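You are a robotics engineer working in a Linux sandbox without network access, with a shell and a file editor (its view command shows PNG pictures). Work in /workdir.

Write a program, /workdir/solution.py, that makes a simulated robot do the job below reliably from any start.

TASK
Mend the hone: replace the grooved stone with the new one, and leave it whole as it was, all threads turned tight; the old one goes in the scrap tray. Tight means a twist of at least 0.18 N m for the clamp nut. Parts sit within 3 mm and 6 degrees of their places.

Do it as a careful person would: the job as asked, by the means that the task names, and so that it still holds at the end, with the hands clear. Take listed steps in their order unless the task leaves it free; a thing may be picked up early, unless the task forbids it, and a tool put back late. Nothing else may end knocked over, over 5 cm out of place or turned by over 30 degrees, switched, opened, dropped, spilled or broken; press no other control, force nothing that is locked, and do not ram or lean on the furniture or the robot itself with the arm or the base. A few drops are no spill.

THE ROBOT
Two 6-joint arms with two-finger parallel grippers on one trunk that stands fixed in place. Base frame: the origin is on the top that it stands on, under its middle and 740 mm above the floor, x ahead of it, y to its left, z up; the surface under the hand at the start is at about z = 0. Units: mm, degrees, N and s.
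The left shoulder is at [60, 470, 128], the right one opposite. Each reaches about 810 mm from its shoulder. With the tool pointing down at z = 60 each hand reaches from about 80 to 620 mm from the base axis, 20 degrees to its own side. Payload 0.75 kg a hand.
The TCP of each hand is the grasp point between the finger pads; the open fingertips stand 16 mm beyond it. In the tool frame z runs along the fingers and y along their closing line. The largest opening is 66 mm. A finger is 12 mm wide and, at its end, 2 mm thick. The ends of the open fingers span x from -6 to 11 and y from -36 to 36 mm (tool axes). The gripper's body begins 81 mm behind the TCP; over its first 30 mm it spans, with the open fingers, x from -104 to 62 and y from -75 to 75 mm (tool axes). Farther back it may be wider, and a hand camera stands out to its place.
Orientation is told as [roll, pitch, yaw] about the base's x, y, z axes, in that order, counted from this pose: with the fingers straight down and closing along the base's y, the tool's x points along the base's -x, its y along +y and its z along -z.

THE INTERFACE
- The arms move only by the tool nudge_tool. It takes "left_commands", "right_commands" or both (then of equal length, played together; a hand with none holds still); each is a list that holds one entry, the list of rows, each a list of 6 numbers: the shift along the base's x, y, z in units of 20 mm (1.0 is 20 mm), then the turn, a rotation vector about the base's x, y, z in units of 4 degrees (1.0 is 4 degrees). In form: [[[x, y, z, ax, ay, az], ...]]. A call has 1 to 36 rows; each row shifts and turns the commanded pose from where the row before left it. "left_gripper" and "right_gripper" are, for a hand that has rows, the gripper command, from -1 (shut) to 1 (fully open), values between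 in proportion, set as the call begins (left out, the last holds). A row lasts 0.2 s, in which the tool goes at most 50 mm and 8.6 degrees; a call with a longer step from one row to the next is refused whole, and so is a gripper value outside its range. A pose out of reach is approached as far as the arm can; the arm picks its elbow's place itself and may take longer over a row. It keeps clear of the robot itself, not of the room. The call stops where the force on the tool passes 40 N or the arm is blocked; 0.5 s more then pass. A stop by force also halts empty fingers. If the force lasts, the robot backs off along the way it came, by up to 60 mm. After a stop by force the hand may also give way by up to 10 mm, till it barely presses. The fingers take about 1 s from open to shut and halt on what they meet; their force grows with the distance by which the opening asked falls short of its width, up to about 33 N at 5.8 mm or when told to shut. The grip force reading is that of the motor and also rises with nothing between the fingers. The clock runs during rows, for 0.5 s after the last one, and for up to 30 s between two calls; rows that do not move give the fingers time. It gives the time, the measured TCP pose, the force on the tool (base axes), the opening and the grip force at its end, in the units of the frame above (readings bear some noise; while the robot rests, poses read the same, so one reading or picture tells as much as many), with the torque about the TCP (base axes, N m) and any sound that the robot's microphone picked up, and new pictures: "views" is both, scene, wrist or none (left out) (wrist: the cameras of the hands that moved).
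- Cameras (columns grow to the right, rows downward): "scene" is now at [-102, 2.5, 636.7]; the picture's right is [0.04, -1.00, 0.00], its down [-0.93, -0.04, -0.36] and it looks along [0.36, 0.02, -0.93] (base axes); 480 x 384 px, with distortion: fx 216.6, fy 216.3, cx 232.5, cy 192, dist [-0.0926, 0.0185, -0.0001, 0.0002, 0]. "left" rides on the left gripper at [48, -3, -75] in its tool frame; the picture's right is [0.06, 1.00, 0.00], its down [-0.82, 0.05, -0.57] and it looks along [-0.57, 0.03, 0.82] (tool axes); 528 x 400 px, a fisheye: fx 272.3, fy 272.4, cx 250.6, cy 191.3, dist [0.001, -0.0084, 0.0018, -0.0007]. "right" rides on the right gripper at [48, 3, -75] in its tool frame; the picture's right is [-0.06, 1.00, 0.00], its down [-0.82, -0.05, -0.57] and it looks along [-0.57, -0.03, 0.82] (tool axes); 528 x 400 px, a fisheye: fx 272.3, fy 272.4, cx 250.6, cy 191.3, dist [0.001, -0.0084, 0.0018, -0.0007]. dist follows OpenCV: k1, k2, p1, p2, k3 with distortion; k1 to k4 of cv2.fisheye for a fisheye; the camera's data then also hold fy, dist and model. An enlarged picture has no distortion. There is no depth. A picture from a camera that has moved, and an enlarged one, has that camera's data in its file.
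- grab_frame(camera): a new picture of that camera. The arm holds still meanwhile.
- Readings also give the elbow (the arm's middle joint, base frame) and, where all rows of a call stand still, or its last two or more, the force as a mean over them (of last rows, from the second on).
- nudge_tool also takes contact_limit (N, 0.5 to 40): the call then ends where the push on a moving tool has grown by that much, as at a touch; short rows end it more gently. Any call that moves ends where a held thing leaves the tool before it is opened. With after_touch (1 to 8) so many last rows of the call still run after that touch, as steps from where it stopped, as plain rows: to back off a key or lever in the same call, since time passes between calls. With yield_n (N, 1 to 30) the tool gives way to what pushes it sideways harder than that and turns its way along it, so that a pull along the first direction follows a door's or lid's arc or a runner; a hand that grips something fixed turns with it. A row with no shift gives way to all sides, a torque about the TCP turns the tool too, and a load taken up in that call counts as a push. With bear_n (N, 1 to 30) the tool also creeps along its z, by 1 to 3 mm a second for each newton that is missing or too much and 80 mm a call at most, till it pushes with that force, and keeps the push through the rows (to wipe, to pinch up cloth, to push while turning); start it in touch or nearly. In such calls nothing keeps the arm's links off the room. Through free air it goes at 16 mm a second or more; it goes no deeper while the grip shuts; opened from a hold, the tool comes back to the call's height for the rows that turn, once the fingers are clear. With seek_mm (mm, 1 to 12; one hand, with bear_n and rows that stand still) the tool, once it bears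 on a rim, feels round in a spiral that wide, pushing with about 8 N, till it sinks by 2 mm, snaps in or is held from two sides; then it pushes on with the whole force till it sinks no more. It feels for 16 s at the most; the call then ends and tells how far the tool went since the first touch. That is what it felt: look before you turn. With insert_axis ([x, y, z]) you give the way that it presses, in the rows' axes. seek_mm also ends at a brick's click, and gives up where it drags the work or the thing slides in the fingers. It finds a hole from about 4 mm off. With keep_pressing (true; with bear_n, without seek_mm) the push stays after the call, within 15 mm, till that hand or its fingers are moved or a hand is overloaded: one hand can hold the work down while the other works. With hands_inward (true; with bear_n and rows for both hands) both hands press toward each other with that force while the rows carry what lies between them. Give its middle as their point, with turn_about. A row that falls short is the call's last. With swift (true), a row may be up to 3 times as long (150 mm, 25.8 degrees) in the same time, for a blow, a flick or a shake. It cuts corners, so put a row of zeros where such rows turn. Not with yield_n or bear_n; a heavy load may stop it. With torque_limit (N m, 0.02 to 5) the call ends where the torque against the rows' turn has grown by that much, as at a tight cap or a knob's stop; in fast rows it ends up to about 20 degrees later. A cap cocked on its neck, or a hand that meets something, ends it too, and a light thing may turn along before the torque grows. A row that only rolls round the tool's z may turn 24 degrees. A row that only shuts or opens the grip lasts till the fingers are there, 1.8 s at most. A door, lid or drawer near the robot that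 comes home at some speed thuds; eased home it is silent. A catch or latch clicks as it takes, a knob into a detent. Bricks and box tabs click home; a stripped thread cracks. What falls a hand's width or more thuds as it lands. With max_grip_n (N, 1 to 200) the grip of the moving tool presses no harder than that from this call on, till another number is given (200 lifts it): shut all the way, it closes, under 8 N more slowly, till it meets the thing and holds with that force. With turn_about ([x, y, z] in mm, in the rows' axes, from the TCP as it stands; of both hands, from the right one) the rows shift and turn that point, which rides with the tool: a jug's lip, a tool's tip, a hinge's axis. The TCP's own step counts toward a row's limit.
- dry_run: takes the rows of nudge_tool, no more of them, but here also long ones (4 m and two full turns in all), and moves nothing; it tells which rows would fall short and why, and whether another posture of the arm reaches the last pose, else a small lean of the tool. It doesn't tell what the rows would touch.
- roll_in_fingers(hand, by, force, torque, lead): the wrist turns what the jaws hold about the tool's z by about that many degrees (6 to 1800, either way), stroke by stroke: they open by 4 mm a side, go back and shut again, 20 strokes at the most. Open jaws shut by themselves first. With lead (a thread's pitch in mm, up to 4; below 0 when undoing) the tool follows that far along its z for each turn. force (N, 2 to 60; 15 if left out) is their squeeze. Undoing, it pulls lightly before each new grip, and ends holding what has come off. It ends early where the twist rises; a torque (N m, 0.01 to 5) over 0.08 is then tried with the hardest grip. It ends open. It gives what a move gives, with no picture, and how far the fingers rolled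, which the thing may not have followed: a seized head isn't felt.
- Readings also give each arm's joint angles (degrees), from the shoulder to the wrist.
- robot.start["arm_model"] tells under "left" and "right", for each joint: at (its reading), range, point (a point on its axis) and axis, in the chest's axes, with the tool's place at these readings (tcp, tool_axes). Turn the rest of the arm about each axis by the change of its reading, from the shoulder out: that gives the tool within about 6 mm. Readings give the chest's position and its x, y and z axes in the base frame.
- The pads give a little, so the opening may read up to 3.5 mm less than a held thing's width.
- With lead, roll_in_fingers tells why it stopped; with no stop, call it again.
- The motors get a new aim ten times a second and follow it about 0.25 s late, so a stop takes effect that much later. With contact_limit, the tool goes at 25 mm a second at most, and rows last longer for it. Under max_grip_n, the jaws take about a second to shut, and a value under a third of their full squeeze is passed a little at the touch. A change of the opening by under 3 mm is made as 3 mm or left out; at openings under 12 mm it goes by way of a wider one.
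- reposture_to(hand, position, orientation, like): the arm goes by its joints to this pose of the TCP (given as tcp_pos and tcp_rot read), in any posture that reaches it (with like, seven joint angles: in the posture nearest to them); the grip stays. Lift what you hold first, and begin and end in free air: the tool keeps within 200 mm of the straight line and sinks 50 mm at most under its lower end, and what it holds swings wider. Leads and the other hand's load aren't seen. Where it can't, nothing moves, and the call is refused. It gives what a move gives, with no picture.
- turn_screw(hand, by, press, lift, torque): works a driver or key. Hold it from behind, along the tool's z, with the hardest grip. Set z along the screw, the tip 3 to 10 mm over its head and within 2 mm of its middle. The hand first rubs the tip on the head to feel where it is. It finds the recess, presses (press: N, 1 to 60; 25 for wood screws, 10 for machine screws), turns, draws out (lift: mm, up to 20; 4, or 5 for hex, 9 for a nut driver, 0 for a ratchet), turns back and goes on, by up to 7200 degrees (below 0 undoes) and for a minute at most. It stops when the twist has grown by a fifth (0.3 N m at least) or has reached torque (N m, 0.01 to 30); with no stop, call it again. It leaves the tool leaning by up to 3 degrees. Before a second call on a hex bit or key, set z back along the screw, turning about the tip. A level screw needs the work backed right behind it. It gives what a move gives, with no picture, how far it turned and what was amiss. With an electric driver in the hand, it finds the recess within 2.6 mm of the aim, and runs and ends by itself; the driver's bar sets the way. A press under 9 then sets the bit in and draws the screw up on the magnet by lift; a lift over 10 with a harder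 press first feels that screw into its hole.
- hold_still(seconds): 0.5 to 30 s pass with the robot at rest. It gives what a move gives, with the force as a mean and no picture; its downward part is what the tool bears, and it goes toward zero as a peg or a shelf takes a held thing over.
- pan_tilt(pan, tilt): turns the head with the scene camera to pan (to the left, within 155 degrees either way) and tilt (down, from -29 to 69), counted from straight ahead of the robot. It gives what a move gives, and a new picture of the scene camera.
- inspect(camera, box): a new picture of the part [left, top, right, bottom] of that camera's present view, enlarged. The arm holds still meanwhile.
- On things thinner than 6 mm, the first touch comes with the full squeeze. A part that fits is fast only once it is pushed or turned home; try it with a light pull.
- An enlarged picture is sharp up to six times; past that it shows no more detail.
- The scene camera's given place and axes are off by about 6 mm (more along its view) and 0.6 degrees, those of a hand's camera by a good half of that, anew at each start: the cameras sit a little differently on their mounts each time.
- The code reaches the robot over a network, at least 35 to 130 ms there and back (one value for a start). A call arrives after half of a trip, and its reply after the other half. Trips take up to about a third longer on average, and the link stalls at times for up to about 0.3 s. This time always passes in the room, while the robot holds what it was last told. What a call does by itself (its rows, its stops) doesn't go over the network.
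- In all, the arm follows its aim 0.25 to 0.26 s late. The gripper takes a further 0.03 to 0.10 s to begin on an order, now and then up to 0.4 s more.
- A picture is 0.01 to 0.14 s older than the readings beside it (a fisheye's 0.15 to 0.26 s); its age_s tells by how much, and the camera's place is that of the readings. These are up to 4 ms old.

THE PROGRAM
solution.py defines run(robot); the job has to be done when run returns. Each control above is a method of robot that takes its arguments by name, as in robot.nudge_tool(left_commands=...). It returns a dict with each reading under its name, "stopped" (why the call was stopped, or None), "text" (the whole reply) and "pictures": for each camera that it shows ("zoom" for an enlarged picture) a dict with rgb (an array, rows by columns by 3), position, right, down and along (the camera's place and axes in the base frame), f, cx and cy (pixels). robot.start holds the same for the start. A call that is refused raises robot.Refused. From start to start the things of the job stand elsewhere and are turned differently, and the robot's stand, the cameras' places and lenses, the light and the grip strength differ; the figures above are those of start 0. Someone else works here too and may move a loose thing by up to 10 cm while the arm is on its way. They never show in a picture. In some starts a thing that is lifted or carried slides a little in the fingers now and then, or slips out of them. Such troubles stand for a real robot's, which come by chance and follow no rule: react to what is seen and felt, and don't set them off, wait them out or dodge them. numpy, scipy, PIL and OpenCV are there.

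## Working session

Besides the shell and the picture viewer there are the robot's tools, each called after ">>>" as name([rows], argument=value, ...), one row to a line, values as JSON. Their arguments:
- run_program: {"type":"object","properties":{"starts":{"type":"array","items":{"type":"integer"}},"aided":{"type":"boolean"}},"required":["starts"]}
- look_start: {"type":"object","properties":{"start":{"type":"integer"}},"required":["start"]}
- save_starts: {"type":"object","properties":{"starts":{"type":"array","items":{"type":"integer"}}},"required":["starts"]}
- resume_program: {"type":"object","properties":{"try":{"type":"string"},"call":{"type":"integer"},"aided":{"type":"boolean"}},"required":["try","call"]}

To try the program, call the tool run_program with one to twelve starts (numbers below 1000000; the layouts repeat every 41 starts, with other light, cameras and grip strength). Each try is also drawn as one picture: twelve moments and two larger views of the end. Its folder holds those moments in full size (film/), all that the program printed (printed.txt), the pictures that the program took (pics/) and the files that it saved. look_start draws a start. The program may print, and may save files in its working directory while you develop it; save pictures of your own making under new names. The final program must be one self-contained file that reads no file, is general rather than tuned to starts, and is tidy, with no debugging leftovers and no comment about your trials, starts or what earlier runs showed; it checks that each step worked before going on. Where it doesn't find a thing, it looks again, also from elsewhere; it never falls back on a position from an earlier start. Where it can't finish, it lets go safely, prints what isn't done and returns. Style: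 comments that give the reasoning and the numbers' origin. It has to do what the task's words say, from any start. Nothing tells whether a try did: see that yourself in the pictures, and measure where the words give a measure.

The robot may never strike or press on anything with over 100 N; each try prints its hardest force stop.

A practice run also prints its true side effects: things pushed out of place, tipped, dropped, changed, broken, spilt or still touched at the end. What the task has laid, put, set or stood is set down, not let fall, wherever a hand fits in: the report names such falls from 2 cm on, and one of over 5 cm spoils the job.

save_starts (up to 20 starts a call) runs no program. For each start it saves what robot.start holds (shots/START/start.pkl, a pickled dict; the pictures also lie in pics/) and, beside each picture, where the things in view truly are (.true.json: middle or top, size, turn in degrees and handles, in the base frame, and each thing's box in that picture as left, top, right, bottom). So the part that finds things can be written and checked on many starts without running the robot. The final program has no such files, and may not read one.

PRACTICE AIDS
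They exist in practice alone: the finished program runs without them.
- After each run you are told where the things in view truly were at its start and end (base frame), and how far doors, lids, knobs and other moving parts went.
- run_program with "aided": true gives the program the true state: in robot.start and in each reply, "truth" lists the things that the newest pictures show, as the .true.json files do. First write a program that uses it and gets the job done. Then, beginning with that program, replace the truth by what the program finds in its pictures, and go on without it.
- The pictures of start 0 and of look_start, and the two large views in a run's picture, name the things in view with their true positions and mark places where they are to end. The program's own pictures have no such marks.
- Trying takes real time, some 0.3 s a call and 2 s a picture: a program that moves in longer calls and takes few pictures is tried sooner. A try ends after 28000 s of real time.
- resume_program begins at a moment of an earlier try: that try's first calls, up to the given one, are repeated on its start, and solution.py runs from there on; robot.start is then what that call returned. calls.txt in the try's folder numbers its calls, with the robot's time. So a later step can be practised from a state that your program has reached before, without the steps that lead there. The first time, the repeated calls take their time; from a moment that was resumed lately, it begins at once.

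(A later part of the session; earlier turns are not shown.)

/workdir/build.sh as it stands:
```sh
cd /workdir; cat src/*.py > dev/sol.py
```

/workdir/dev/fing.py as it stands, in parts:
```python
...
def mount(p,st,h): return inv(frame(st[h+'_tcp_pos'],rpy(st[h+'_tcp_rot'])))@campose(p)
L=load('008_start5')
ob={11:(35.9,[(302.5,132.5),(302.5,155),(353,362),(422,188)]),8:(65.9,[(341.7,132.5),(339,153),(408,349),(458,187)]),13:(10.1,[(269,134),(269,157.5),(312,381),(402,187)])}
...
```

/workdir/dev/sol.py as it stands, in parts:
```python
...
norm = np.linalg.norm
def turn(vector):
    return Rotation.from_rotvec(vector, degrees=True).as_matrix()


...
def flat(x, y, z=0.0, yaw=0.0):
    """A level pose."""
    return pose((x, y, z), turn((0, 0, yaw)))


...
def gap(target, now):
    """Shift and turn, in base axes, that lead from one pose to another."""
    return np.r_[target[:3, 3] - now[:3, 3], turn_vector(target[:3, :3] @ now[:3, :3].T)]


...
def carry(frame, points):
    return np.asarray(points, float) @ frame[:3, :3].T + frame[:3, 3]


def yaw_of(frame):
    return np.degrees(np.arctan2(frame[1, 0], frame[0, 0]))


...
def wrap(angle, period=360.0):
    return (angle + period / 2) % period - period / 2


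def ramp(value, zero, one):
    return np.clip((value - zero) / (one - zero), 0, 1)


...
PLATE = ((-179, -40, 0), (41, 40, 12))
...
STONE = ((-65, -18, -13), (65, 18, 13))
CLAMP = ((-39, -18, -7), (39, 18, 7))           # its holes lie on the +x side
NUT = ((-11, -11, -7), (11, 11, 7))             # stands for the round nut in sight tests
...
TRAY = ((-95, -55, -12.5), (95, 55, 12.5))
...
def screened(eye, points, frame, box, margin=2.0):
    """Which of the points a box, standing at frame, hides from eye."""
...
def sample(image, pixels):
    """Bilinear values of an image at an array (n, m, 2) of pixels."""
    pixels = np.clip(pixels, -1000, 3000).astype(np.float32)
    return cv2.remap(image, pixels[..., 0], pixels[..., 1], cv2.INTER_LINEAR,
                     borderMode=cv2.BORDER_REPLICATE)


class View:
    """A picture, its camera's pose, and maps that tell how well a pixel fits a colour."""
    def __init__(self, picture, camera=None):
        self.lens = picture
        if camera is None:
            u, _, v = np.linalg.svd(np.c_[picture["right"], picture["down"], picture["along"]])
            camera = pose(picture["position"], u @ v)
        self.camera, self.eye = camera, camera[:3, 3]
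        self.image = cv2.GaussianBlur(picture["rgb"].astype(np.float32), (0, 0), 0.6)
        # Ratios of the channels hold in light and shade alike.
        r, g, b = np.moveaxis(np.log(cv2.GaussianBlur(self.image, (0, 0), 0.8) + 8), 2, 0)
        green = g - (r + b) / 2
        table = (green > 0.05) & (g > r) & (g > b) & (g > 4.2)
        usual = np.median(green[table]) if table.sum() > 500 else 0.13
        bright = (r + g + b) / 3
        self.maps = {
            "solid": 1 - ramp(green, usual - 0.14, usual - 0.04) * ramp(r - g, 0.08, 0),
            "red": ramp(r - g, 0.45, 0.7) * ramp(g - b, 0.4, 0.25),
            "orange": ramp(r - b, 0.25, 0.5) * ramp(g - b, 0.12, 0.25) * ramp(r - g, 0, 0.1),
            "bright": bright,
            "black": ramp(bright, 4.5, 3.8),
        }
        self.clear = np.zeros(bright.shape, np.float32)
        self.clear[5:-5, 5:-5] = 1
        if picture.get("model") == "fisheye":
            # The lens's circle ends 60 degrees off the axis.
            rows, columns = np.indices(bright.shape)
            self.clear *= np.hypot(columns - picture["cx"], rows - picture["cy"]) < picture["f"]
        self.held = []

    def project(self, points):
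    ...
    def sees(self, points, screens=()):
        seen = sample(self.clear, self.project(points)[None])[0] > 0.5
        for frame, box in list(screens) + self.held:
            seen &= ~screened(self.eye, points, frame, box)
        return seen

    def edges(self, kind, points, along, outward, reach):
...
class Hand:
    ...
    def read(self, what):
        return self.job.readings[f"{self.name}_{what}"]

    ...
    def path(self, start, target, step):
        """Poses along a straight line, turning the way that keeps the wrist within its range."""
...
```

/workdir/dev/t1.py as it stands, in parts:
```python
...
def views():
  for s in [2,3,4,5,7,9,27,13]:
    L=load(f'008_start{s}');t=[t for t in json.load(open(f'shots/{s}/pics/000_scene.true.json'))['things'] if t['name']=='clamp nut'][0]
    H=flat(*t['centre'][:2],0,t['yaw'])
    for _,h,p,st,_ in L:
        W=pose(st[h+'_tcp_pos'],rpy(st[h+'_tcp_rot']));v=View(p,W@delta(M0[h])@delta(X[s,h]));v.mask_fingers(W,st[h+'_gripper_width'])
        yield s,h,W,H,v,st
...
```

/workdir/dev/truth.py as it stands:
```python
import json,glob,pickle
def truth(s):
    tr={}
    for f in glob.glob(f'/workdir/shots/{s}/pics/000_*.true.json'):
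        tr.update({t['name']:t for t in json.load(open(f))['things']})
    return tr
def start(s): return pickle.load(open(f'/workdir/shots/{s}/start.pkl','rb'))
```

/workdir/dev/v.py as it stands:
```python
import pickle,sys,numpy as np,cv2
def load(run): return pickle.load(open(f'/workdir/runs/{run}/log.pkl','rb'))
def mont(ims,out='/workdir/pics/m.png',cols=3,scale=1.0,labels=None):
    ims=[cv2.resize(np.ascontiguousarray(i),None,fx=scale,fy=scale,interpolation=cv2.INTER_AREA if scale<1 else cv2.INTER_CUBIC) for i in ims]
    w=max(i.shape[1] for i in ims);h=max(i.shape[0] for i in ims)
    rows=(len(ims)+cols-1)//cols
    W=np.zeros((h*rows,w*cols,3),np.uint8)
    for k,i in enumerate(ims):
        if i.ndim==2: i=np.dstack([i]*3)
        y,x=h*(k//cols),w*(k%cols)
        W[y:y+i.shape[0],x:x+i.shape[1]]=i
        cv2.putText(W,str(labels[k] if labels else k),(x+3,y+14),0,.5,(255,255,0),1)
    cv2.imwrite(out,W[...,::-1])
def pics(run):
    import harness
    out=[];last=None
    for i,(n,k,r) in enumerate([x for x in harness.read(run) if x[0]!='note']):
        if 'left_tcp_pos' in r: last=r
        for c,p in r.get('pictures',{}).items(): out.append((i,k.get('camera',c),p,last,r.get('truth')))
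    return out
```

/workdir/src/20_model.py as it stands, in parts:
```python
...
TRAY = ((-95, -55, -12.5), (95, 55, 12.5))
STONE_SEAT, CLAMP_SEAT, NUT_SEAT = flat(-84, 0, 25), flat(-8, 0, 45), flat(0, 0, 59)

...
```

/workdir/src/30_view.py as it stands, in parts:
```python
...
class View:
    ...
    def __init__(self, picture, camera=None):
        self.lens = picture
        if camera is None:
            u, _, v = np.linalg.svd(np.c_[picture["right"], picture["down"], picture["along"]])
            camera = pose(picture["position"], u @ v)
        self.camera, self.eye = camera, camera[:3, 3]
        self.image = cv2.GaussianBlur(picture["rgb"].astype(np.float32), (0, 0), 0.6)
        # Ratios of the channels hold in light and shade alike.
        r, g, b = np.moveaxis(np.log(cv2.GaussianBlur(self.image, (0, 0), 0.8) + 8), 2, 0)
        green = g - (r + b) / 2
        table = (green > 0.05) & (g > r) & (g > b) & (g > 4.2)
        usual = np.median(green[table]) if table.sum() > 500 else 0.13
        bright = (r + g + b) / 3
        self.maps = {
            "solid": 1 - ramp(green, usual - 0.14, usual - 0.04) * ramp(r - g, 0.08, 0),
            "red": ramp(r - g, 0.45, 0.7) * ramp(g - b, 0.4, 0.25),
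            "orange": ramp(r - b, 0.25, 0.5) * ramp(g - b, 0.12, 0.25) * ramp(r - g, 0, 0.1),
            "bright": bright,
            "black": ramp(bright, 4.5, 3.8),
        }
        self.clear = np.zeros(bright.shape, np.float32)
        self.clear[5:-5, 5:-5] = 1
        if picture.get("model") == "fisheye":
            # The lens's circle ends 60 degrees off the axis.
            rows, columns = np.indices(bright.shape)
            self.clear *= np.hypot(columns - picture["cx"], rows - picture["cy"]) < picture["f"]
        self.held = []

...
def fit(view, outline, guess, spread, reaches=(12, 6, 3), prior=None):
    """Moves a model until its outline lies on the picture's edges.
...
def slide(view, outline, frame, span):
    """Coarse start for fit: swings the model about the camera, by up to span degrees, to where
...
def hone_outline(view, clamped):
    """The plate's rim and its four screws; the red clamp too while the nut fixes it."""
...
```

View /workdir/pics/m.png

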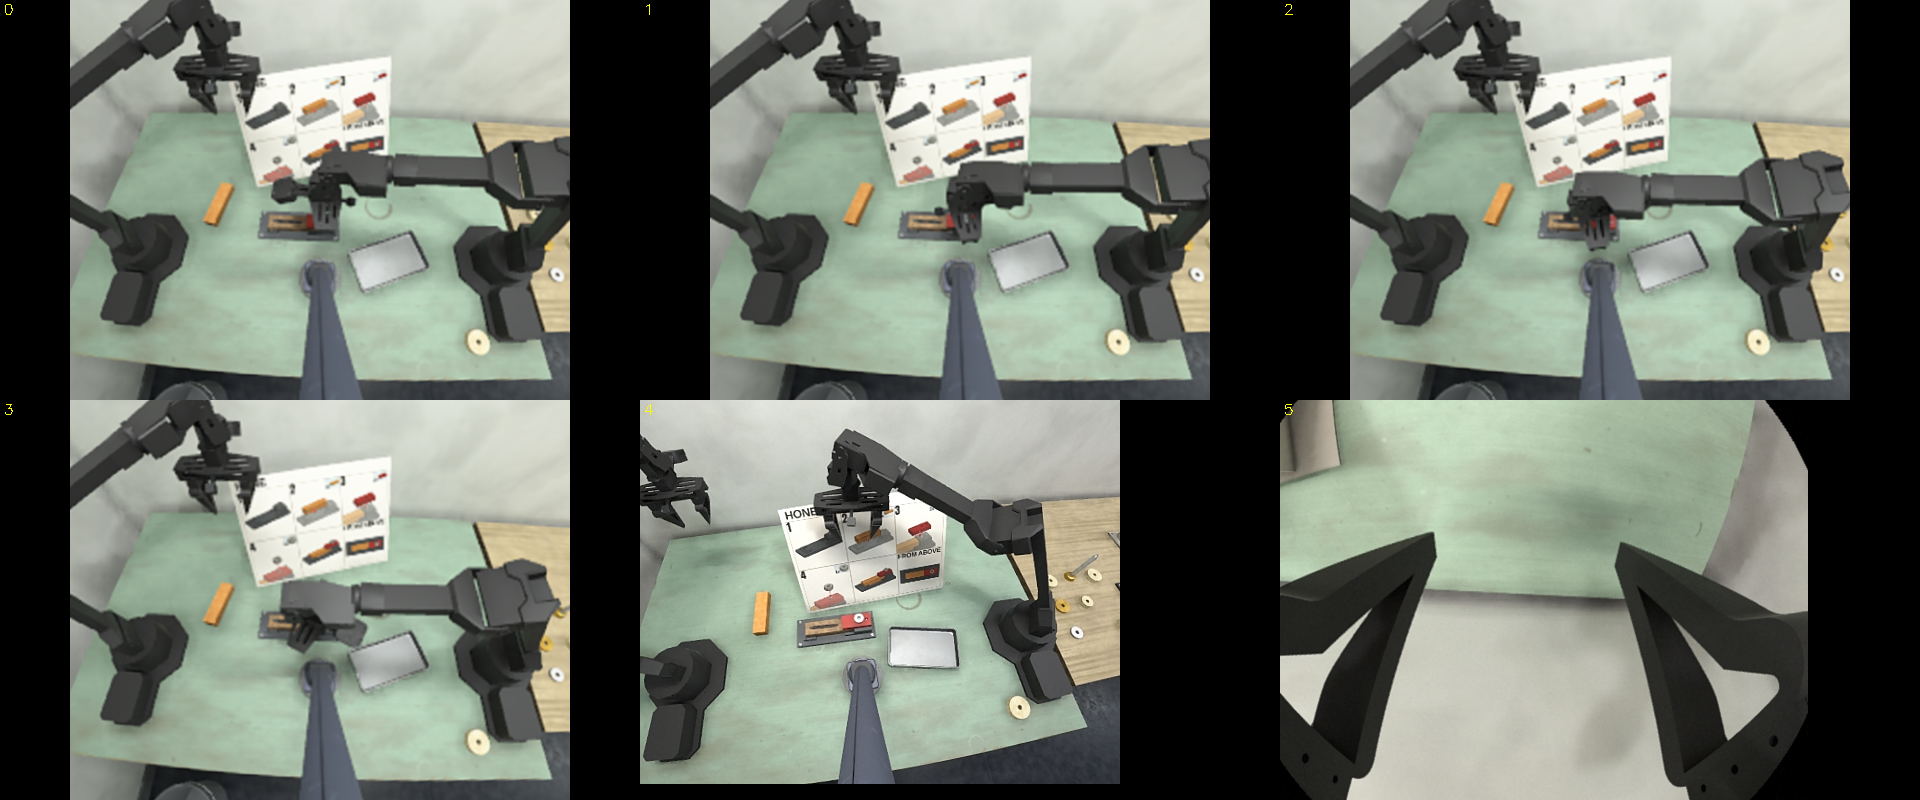

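```bash
cd /workdir; cat > src/35_search.py <<'EOF'
# ---------------------------------------------------------------- finding things

def patch(box, grow, hole=None):
    """Points that fill a box's plan, grown by so many mm; with hole, only a band around it."""
    low, high = np.array(box, float)[:, :2]
    points = np.stack(np.meshgrid(*(np.arange(a - grow, b + grow + 0.1, 1.5) for a, b in zip(low, high))), -1)
    points = points.reshape(-1, 2)
    if hole is None:
        return points
    return points[np.maximum(low - points, points - high).max(1) > hole]


def on_table(colour, box):
    """A thing of one colour with bare table around it, unlike its picture on the leaflet.
    A slanted view smears the outline by about half the thing's height."""
    height = box[1][2]
    return [(colour, height, patch(box, -1)), ("table", height, patch(box, height + 14, height + 2))]


# A pattern lists (colour map, height over the table, points of the plan).
PATTERNS = {
    "hone": [("red", 48, patch(((-45, -16, 0), (-14, 16, 0)), 0)),
             ("orange", 36, patch(((-147, -16, 0), (-50, 16, 0)), 0)),
             ("solid", 10, patch(PLATE, -2)),
             ("table", 10, patch(PLATE, 24, 8))],
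    "tray": on_table("pale", TRAY),
    "stone": on_table("orange", STONE),
    "clamp": on_table("red", CLAMP),
    "nut": on_table("solid", NUT),
}


def floor_grid(middle, radius, cell):
    steps = np.arange(-radius, radius + cell, cell)
    return np.stack(np.meshgrid(steps + middle[0], steps + middle[1]), -1)


def from_above(view, grid, kind, height):
    """A colour map as if seen from straight above, and where the picture shows it."""
    points = np.dstack([grid, np.full(grid.shape[:2], height)])
    pixels = view.project(points)
    seen = sample(view.clear, pixels) * view.unscreened(points.reshape(-1, 3)).reshape(grid.shape[:2])
    return sample(view.maps[kind], pixels) * seen, seen


def search(view, name, middle, radius, cell=3.0):
    """Tries a pattern at every place within radius of middle and at every turn. Gives the best
    level pose, and a score from 0 to 1: the product of how well each of its patches fits."""
    pattern = PATTERNS[name]
    half = int(max(norm(points, axis=1).max() for _, _, points in pattern) / cell) + 2
    grid = floor_grid(middle, radius + half * cell, cell)
    layers = [from_above(view, grid, kind, height) for kind, height, _ in pattern]
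    best = (0.0, flat(*middle[:2]))
    for yaw in range(0, {"hone": 360, "nut": 1}.get(name, 180), 6):
        score = 1.0
        for (colour, seen), (_, _, points) in zip(layers, pattern):
            column, row = np.rint(points @ turn((0, 0, yaw))[:2, :2].T / cell + half).astype(int).T
            kernel = np.zeros((2 * half + 1,) * 2, np.float32)
            np.add.at(kernel, (row, column), 1 / len(points))
            # Up to four tenths of a patch may be hidden without loss.
            score = score * (cv2.matchTemplate(colour, kernel, cv2.TM_CCORR)
                             / np.maximum(cv2.matchTemplate(seen, kernel, cv2.TM_CCORR), 0.6))
        score = cv2.GaussianBlur(score, (0, 0), 1.0)
        row, column = np.unravel_index(score.argmax(), score.shape)
        if score[row, column] > best[0]:
            best = (score[row, column], flat(*grid[row + half, column + half], 0, yaw))
    return best[1], best[0]


EOF
python3 - <<'EOF'
import re
p='/workdir/src/30_view.py';s=open(p).read()
s=s.replace('''        self.maps = {
            "solid": 1 - ramp(green, usual - 0.14, usual - 0.04) * ramp(r - g, 0.08, 0),
''','''        bare = ramp(green, usual - 0.14, usual - 0.04) * ramp(r - g, 0.08, 0)
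        self.maps = {
            "table": bare * ramp(bright, 3.6, 4.1),
            "solid": 1 - bare,
            "pale": (1 - bare) * ramp(bright, 4.1, 4.5) * ramp(r - b, 0.35, 0.2),
''')
s=s.replace('''        seen = sample(self.clear, self.project(points)[None])[0] > 0.5
        for frame, box in list(screens) + self.held:
            seen &= ~screened(self.eye, points, frame, box)
        return seen
''','''        return (sample(self.clear, self.project(points)[None])[0] > 0.5) & self.unscreened(points, screens)

    def unscreened(self, points, screens=()):
        free = (points - self.eye) @ self.camera[:3, 2] > 0
        for frame, box in list(screens) + self.held:
            free &= ~screened(self.eye, points, frame, box)
        return free
''')
open(p,'w').write(s)
EOF
sh build.sh; cat > dev/t4.py <<'EOF'
import sys,time; sys.path.insert(0,'/workdir/dev')
from sol import *
from truth import *
for s in range(41):
    st=start(s);tr=truth(s);v=View(st['pictures']['scene']);t0=time.time();o=f'{s:2d}'
    for name,tn,per in(('hone','clamp nut',360),('tray','scrap tray',180),('stone','new stone',180)):
        F,sc=search(v,name,(150,0),480,4)
        t=tr.get(tn)
        o+=f' | {name} {sc:.2f} '+('%4.0f %4.0f %3.0f'%(*(F[:2,3]-t['centre'][:2]),wrap(yaw_of(F)-t['yaw'],per)) if t else str(F[:2,3]))
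    print(o,'%.1fs'%(time.time()-t0))
st=start(29);v=View(st['pictures']['scene']);L=truth(29)['honing leaflet'];F=flat(*L['centre'][:2],0,L['yaw'])
for p in [(-210,-96,0),(-210,0,265),(-210,38,265),(-210,96,265)]: print(p,v.project(carry(F,[p])).round())
EOF
python3 dev/t4.py
```

```text
 0 | hone 0.31    3   -5   0 | tray 0.60   10    2   2 | stone 0.96    9    3  -3 0.8s
 1 | hone 0.20    1   -7   6 | tray 0.66 -230  146  82 | stone 0.98    1   -4   0 0.8s
 2 | hone 0.27    1   -3   0 | tray 0.66 -411  179  78 | stone 0.98    3   10  -2 0.8s
 3 | hone 0.14   -3   -3   0 | tray 0.61    3    3  -4 | stone 0.97    0    0  -2 0.8s
 4 | hone 0.27   -5   -1   0 | tray 0.65   -4    0   2 | stone 0.96    0   -3  -2 0.8s
 5 | hone 0.29   -3    1   0 | tray 0.64 -153  202 -79 | stone 0.95    1    9   1 0.8s
 6 | hone 0.20   -3   -3   0 | tray 0.66    0   -4   1 | stone 0.98   -1   -7   1 0.9s
 7 | hone 0.40   -3   -3   0 | tray 0.70    2    2   0 | stone 0.98    1   -6   2 0.9s
 8 | hone 0.29   -1   -1   0 | tray 0.60    3   -3   0 | stone 0.92    0    1   0 0.9s
 9 | hone 0.10    1    5   0 | tray 0.62    7    5   2 | stone 0.98    6    8   3 0.9s
10 | hone 0.22   -1    5   0 | tray 0.63 [  10. -172.] | stone 0.89    2    1   0 0.9s
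11 | hone 0.11    1    5   0 | tray 0.61    7    9   1 | stone 0.98    5   12  -1 0.9s
12 | hone 0.29   -5    1   0 | tray 0.67   -2    9   0 | stone 0.97   -1   -1  -2 0.9s
13 | hone 0.23  -11    1   0 | tray 0.61   -2    1   0 | stone 0.98   -8    4   1 0.9s
14 | hone 0.23   -5    5   0 | tray 0.57   -6   13  -3 | stone 0.95   -3    5   2 0.9s
15 | hone 0.29  -19    1   0 | tray 0.65  -18    8  -2 | stone 0.98  -19   -3  -4 0.9s
16 | hone 0.36    1    1   0 | tray 0.60    5   12   2 | stone 0.98    9    5   2 0.9s
17 | hone 0.38   -3   -3   0 | tray 0.63 -330  138 -74 | stone 0.98    1    1   2 0.9s
18 | hone 0.16   -7   -7   0 | tray 0.54   -1   -4   0 | stone 0.96   -2   -2   0 0.9s
19 | hone 0.17   13   -3   6 | tray 0.58   19   -7   2 | stone 0.98    7    3  -3 0.8s
20 | hone 0.43    5   -3   0 | tray 0.71   13    0   1 | stone 0.98    7    0   1 0.9s
21 | hone 0.13   -3    5   0 | tray 0.64    0    2  -3 | stone 0.98    7   14   1 0.9s
22 | hone 0.17   -3   -3   0 | tray 0.57 -342  200  63 | stone 0.97    4    0   3 0.9s
23 | hone 0.07   -7    1   0 | tray 0.64 -262  277 -78 | stone 0.94   -6    1   1 0.9s
24 | hone 0.18   -7    1   0 | tray 0.36   -5    7   0 | stone 0.98   -7   -2   1 0.9s
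25 | hone 0.27   -1   -7   0 | tray 0.65    3  -10  -1 | stone 0.96   11   -8   1 0.9s
26 | hone 0.21  -19    5   0 | tray 0.63  -14    8   1 | stone 0.98  -15    4  -3 0.8s
27 | hone 0.11    5    5   0 | tray 0.61   10    0   2 | stone 0.97   11    0   1 0.8s
28 | hone 0.10    1   -3   0 | tray 0.66 -365  215 -68 | stone 0.93    7    2  -3 0.9s
29 | hone 0.18  -11    1   0 | tray 0.70 -238  195 -79 | stone 0.98   -3    3   0 0.8s
30 | hone 0.29   -3   -3   0 | tray 0.64 -284  223  80 | stone 0.97    2    3  -2 0.9s
31 | hone 0.40   -3    5   0 | tray 0.73    4    5   0 | stone 0.96   -1    6  -1 0.8s
32 | hone 0.21   -7    5   0 | tray 0.59   -2   11  -2 | stone 0.96   -1   10   1 0.8s
33 | hone 0.50   -3   -7   0 | tray 0.63    1   -6  -3 | stone 0.96    1   -7   2 0.8s
34 | hone 0.47   -7   -7   0 | tray 0.67    0   -4  -2 | stone 0.96   -3   -3   0 0.8s
35 | hone 0.08    1   -7   0 | tray 0.58 -259  215  55 | stone 0.96    6   -3   0 0.8s
36 | hone 0.13    5   -3   6 | tray 0.68    3   -2  -3 | stone 0.97    6    2   1 0.8s
37 | hone 0.36   -7    5   0 | tray 0.61 -338  236  75 | stone 0.94   -1    5   6 0.8s
38 | hone 0.49    1    1   0 | tray 0.80    3    5   2 | stone 0.92    7    5   0 0.8s
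39 | hone 0.28  -15    5   0 | tray 0.62   -9   10  -1 | stone 0.97  -10    7   3 0.8s
40 | hone 0.05   -1   -5   6 | tray 0.61 -382  195 -62 | stone 0.96   -6   -5  -1 0.8s
(-210, -96, 0) [[169. 211.]]
(-210, 0, 265) [[137. 123.]]
(-210, 38, 265) [[136. 111.]]
(-210, 96, 265) [[136.  95.]]
```

```bash
cd /workdir; python3 - <<'EOF'
p='/workdir/src/35_search.py';s=open(p).read()
s=s.replace('''    "hone": [("red", 48, patch(((-45, -16, 0), (-14, 16, 0)), 0)),
             ("orange", 36, patch(((-147, -16, 0), (-50, 16, 0)), 0)),
             ("solid", 10, patch(PLATE, -2)),
             ("table", 10, patch(PLATE, 24, 8))],
    "tray": on_table("pale", TRAY),
''','''    "hone": [("red", 48, patch(((-45, -16, 0), (-14, 16, 0)), -3)),
             ("solid", 10, patch(PLATE, -2)),
             ("table", 10, patch(PLATE, 24, 8))],
    "tray": on_table("solid", TRAY) + [("pale", 4, patch(TRAY, -22))],
''')
s=s.replace('''    return sample(view.maps[kind], pixels) * seen, seen
''','''    seen *= (grid[..., 0] > TRUNK_RADIUS) | (np.abs(grid[..., 1]) > TRUNK_RADIUS)
    return sample(view.maps[kind], pixels) * seen, seen
''')
open(p,'w').write(s)
p='/workdir/src/20_model.py';s=open(p).read()
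s=s.replace('''STONE_SEAT, CL''','''TRUNK_RADIUS = 58.0                             # the robot's own foot, at the base's origin
STONE_SEAT, CL''',1)
open(p,'w').write(s)
EOF
sh build.sh; python3 dev/t4.py | head -41 | cut -c1-84 | awk '{printf "%s %s(%s,%s,%s) %s(%s,%s,%s)  ", $1,$4,$5,$6,$7,$10,$11,$12,$13; if(NR%3==0) print ""}'
```

```text
0 0.77(7,-1,0) 0.40(10,2,2)  1 0.76(1,-7,0) 0.44(2,-10,-2)  2 0.76(1,1,0) 0.36(5,-5,0)  
3 0.73(-3,-3,0) 0.43(3,3,-4)  4 0.70(-5,-1,0) 0.48(-4,0,2)  5 0.72(1,5,0) 0.36(3,2,-1)  
6 0.63(-3,-3,0) 0.49(0,-4,1)  7 0.81(1,-3,0) 0.58(6,2,0)  8 0.83(-1,-1,0) 0.42(3,-3,0)  
9 0.79(5,5,0) 0.43(7,5,2)  10 0.76(-1,5,0) 0.47([,6.,-168.])  11 0.80(5,9,0) 0.43(7,5,1)  
12 0.74(-5,5,0) 0.52(-2,9,0)  13 0.77(-7,1,0) 0.42(-2,-3,0)  14 0.74(-5,5,0) 0.39(-6,9,-3)  
15 0.76(-19,1,0) 0.50(-18,8,-2)  16 0.79(5,5,0) 0.43(9,8,2)  17 0.78(-3,-3,0) 0.39(2,-2,-2)  
18 0.76(-3,-7,0) 0.36(-1,-8,0)  19 0.79(9,-3,0) 0.38(19,-7,2)  20 0.84(5,-3,0) 0.58(13,0,1)  
21 0.77(1,5,0) 0.46(0,2,-3)  22 0.82(1,1,0) 0.37(6,0,3)  23 0.77(-3,1,0) 0.41(2,5,0)  
24 0.57(-7,1,0) 0.16(-5,7,0)  25 0.82(-1,-7,0) 0.48(3,-10,-1)  26 0.81(-15,5,0) 0.46(-14,4,1)  
27 0.69(9,1,0) 0.44(10,4,2)  28 0.77(1,-3,0) 0.41(7,-5,-2)  29 0.67(-7,1,0) 0.41(-6,3,-1)  
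30 0.80(-3,-3,0) 0.42(0,-1,2)  31 0.80(-3,5,0) 0.62(4,5,0)  32 0.80(-3,5,0) 0.39(-2,11,-2)  
33 0.82(-3,-7,0) 0.47(1,-10,-3)  34 0.82(-3,-3,0) 0.52(0,-4,-2)  35 0.74(1,-3,0) 0.38(5,-1,1)  
36 0.81(1,-3,0) 0.52(3,-2,3)  37 0.71(-7,9,0) 0.28(-6,12,-3)  38 0.74(1,1,0) 0.72(3,1,2)  
39 0.78(-11,5,0) 0.44(-9,10,-1)  40 0.75(-5,-5,0) 0.38(-2,-5,4)  
```

```bash
cd /workdir; cat > dev/t5.py <<'EOF'
import sys,time; sys.path.insert(0,'/workdir/dev')
from sol import *
from truth import *
from v import mont
ims=[]
for s in (24,37,5,11):
    st=start(s);v=View(st['pictures']['scene']);g=floor_grid((150,0),450,3)[::-1,::-1].transpose(1,0,2)[40:240]
    px=v.project(np.dstack([g,0*g[...,0]]));ims.append(sample(v.image,px).astype(np.uint8))
    for k in('table','solid','pale'): ims.append((255*sample(v.maps[k],px)).astype(np.uint8))
mont(ims,cols=4,scale=1.3)
EOF
python3 dev/t5.py
```

```text
(no output)
```

View /workdir/pics/m.png

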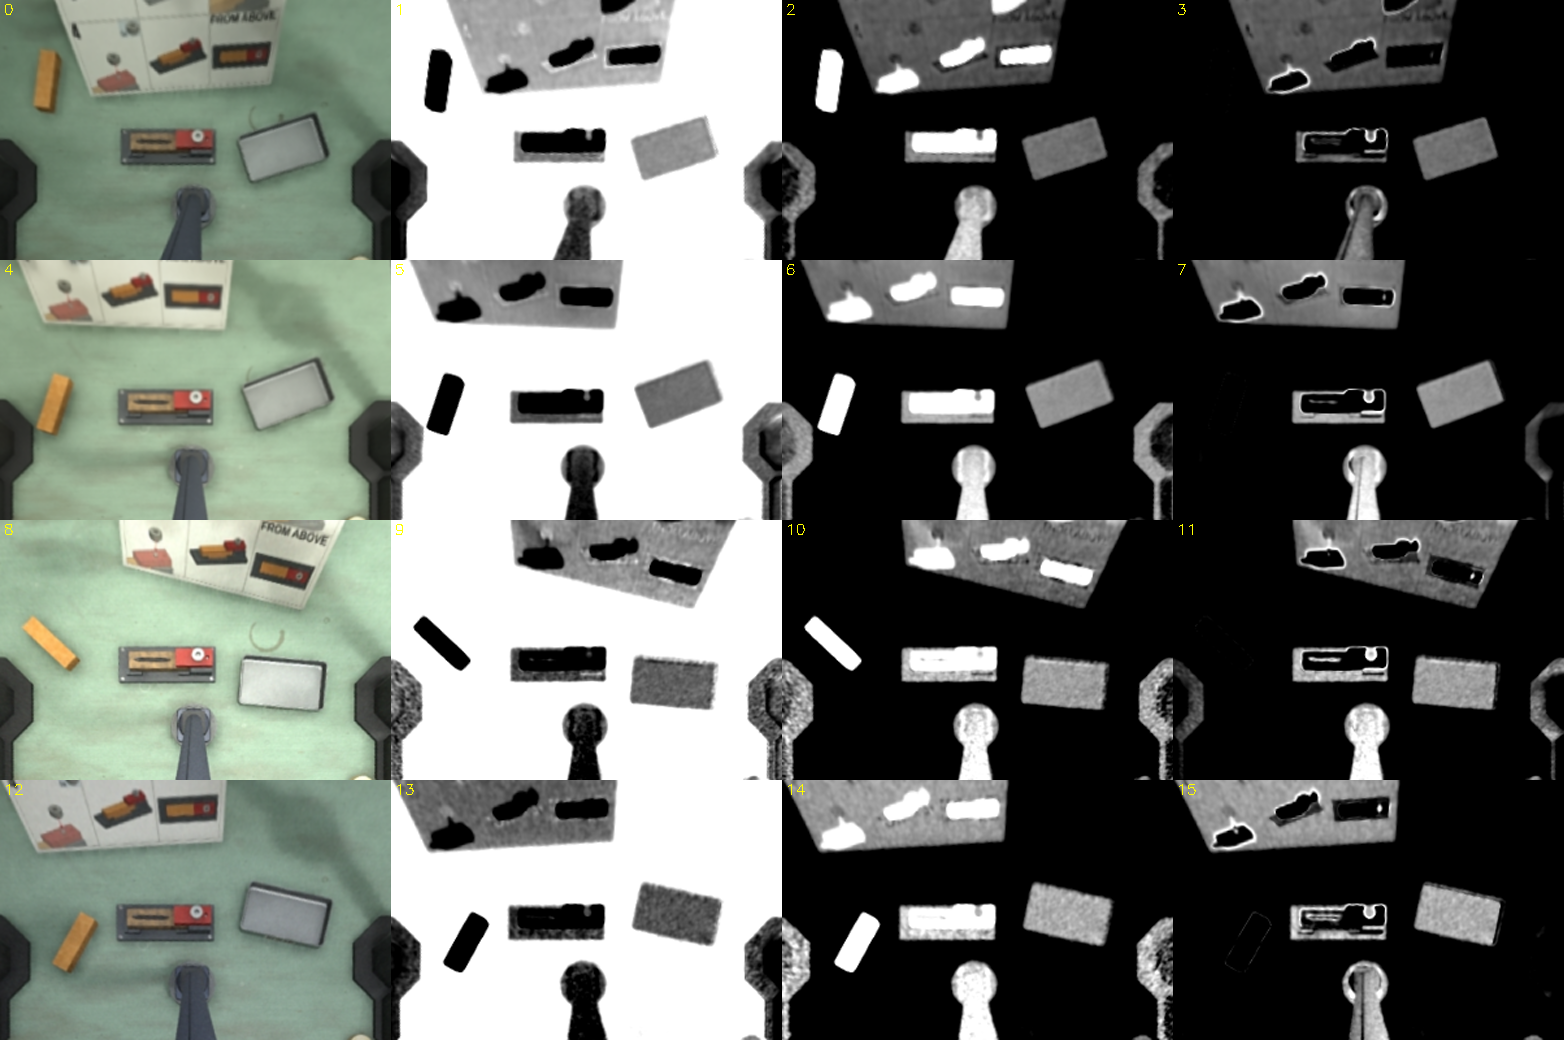

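```bash
cd /workdir; cat > dev/t6.py <<'EOF'
import sys,time; sys.path.insert(0,'/workdir/dev')
from sol import *
from truth import *
from v import mont,pics
R=[]
for s in range(41):
    st=start(s);v=View(st['pictures']['scene']);tr=truth(s)
    if 'scrap tray' not in tr: continue
    r,g,b=np.moveaxis(np.log(cv2.GaussianBlur(v.image,(0,0),.8)+8),2,0);G=g-(r+b)/2
    table=(G>.05)&(g>r)&(g>b)&(g>4.2)
    T=flat(*tr['scrap tray']['centre'][:2],4,tr['scrap tray']['yaw']);P=patch(TRAY,-28);P=carry(T,np.c_[P,0*P[:,0]])
    S=flat(*tr['new stone']['centre'][:2],0,tr['new stone']['yaw']);Q=patch(STONE,60,35);Q=carry(S,np.c_[Q,0*Q[:,0]])
    a=sample(G,v.project(P)[None]);q=sample(G,v.project(Q)[None])
    R.append([s,np.median(G[table]),np.percentile(G[table],80),np.median(q),np.percentile(q,25),np.median(a),a.std(),np.median(sample(g-r,v.project(Q)[None])),np.median(sample(g-r,v.project(P)[None]))])
R=np.array(R);np.set_printoptions(precision=3,suppress=True)
print('usual,p80,table,t25,tray,sd,g-r table, g-r tray');print(R[:,1:].min(0),R[:,1:].mean(0),R[:,1:].max(0),sep='\n')
for n,d in(('table-usual',R[:,3]-R[:,1]),('table-p80',R[:,3]-R[:,2]),('table-tray',R[:,3]-R[:,5]),('gr',R[:,7]-R[:,8])): print(n,d.min(),d.mean(),d.max())
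for run in ['008_start2','008_start3','008_start4','008_start5','008_start7','008_start9','008_start27','008_start13']:
    import pickle
    L=pickle.load(open(f'/workdir/runs/{run}/log.pkl','rb'))
    print(run,type(L),len(L)); break
EOF
python3 dev/t6.py; sed -n 1,40p dev/t1.py
```

```text
usual,p80,table,t25,tray,sd,g-r table, g-r tray
[ 0.097  0.105  0.103  0.086 -0.009  0.001  0.07  -0.04 ]
[0.123 0.135 0.131 0.121 0.015 0.003 0.128 0.014]
[0.141 0.166 0.174 0.165 0.049 0.006 0.177 0.056]
table-usual -0.004256308078765869 0.008456195890903472 0.04132905602455139
table-p80 -0.0142655149102211 -0.004183201305568218 0.00729823112487793
table-tray 0.10154302418231964 0.11618545480887406 0.12878827331587672
gr 0.097581896930933 0.11384213988785633 0.12407759204506874
008_start2 <class 'list'> 14
import sys;sys.path.insert(0,'/workdir/dev')
import sol
from sol import *; from v import *; from base import rpy
from geo import delta
np.set_printoptions(precision=2,suppress=True,linewidth=170)
F,M0,X=pickle.load(open('dev/fing.pkl','rb'))
def views():
  for s in [2,3,4,5,7,9,27,13]:
    L=load(f'008_start{s}');t=[t for t in json.load(open(f'shots/{s}/pics/000_scene.true.json'))['things'] if t['name']=='clamp nut'][0]
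    H=flat(*t['centre'][:2],0,t['yaw'])
    for _,h,p,st,_ in L:
        W=pose(st[h+'_tcp_pos'],rpy(st[h+'_tcp_rot']));v=View(p,W@delta(M0[h])@delta(X[s,h]));v.mask_fingers(W,st[h+'_gripper_width'])
        yield s,h,W,H,v,st
import json
if __name__=='__main__':
  R=[];last=None
  for s,h,W,H,v,st in views():
    o=hone_outline(v,True);T=slide(v,o,H,9);T,sh=fit(v,o,T,[20,20,20,6,6,6],(14,8,4,3),H)
    Wt=H@inv(T)@W
    if s in(): print(s,h,'%4.0f %2.0f'%(st[h+'_tcp_rot'][2],st[h+'_gripper_width']),gap(Wt,W),'%.2f'%sh)
    ob=[]
    for k,(kind,P,D,N) in enumerate(o(T)):
        if len(P):
            q,n,f=v.edges(kind,carry(T,P),D@T[:3,:3].T,N@T[:3,:3].T,3)
            if f.any(): ob.append((k,P[f],N[f],q[f],n[f]))
    v.image=v.maps=v.clear=None;v.lens={k:a for k,a in v.lens.items() if k!='rgb'}
    if sh>.6:R.append((v,T,ob))
  # shared shape parameters
  def res(v,T,ob,d):
    r=[]
    for k,P,N,q,n in ob:
        P=P.copy()
        if k==0: P[:,0]+=np.interp(P[:,0],[-179,41],d[:2]);P[:,1]*=1+d[2]/40;P[:,2]+=np.interp(P[:,2],[0,12],[0,d[3]]);b=d[4]
        elif k<5: P+=[d[5+(k>2)],d[7]*np.sign(P[0,1]),d[8]];P+=N*d[9];b=d[10]
        else: b=d[11];P[:,1]*=1+d[12]/18
        r.append(((v.project(carry(T,P))-q)*n).sum(1)+b)
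    return np.concatenate(r)
  for free in([4,5,6,7,8,9,10,11],list(range(12))):
    d=np.zeros(13);Ts=[r[1] for r in R]
    for it in range(4):
```

```bash
cd /workdir; cat > dev/t7.py <<'EOF'
import sys;sys.path.insert(0,'/workdir/dev')
from t1 import *
S=[];E=[]
for s,h,W,H,v,st in views():
    if abs(abs(st[h+'_tcp_rot'][2])-90)>30: continue
    F,sc=search(v,'hone',H[:2,3],60)
    o=hone_outline(v,True);T=slide(v,o,F,6);T,sh=fit(v,o,T,[20,20,20,6,6,6],(14,8,4,3),F)
    S.append((sc,sh));E.append(gap(F,T))
S=np.array(S);print(len(S),'score',np.sort(S[:,0])[:6],'share',np.sort(S[:,1])[:8],S.mean(0));print(np.abs(E).max(0))
EOF
python3 dev/t7.py
python3 - <<'EOF'
p='/workdir/src/30_view.py';s=open(p).read()
s=s.replace('''usual = np.median(green[table]) if table.sum() > 500 else 0.13''','''usual = np.percentile(green[table], 80) if table.sum() > 500 else 0.13''')
s=s.replace('''        bare = ramp(green, usual - 0.14, usual - 0.04)''','''        # Under any colour cast the table is 0.10 to 0.13 greener than grey things are.
        bare = ramp(green, usual - 0.105, usual - 0.045)''')
open(p,'w').write(s)
EOF
sh build.sh; python3 dev/t7.py; python3 dev/t4.py | head -41 | awk '{print $4,$10,$(NF-4)}' | python3 -c "
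import sys,numpy as np;a=np.loadtxt(sys.stdin);print(a.min(0),a.mean(0))"
```

```text
78 score [0.21 0.33 0.44 0.44 0.45 0.45] share [0.35 0.86 0.87 0.89 0.89 0.9  0.9  0.91] [0.68 0.94]
[14.64 13.03  6.2   5.18  3.69 12.29]
78 score [0.24 0.35 0.47 0.48 0.48 0.49] share [0.37 0.88 0.89 0.91 0.91 0.91 0.92 0.92] [0.74 0.95]
[14.55 13.41  6.23  3.01  3.51 12.24]
[0.69 0.88 0.88] [0.84682927 0.92073171 0.96121951]
```

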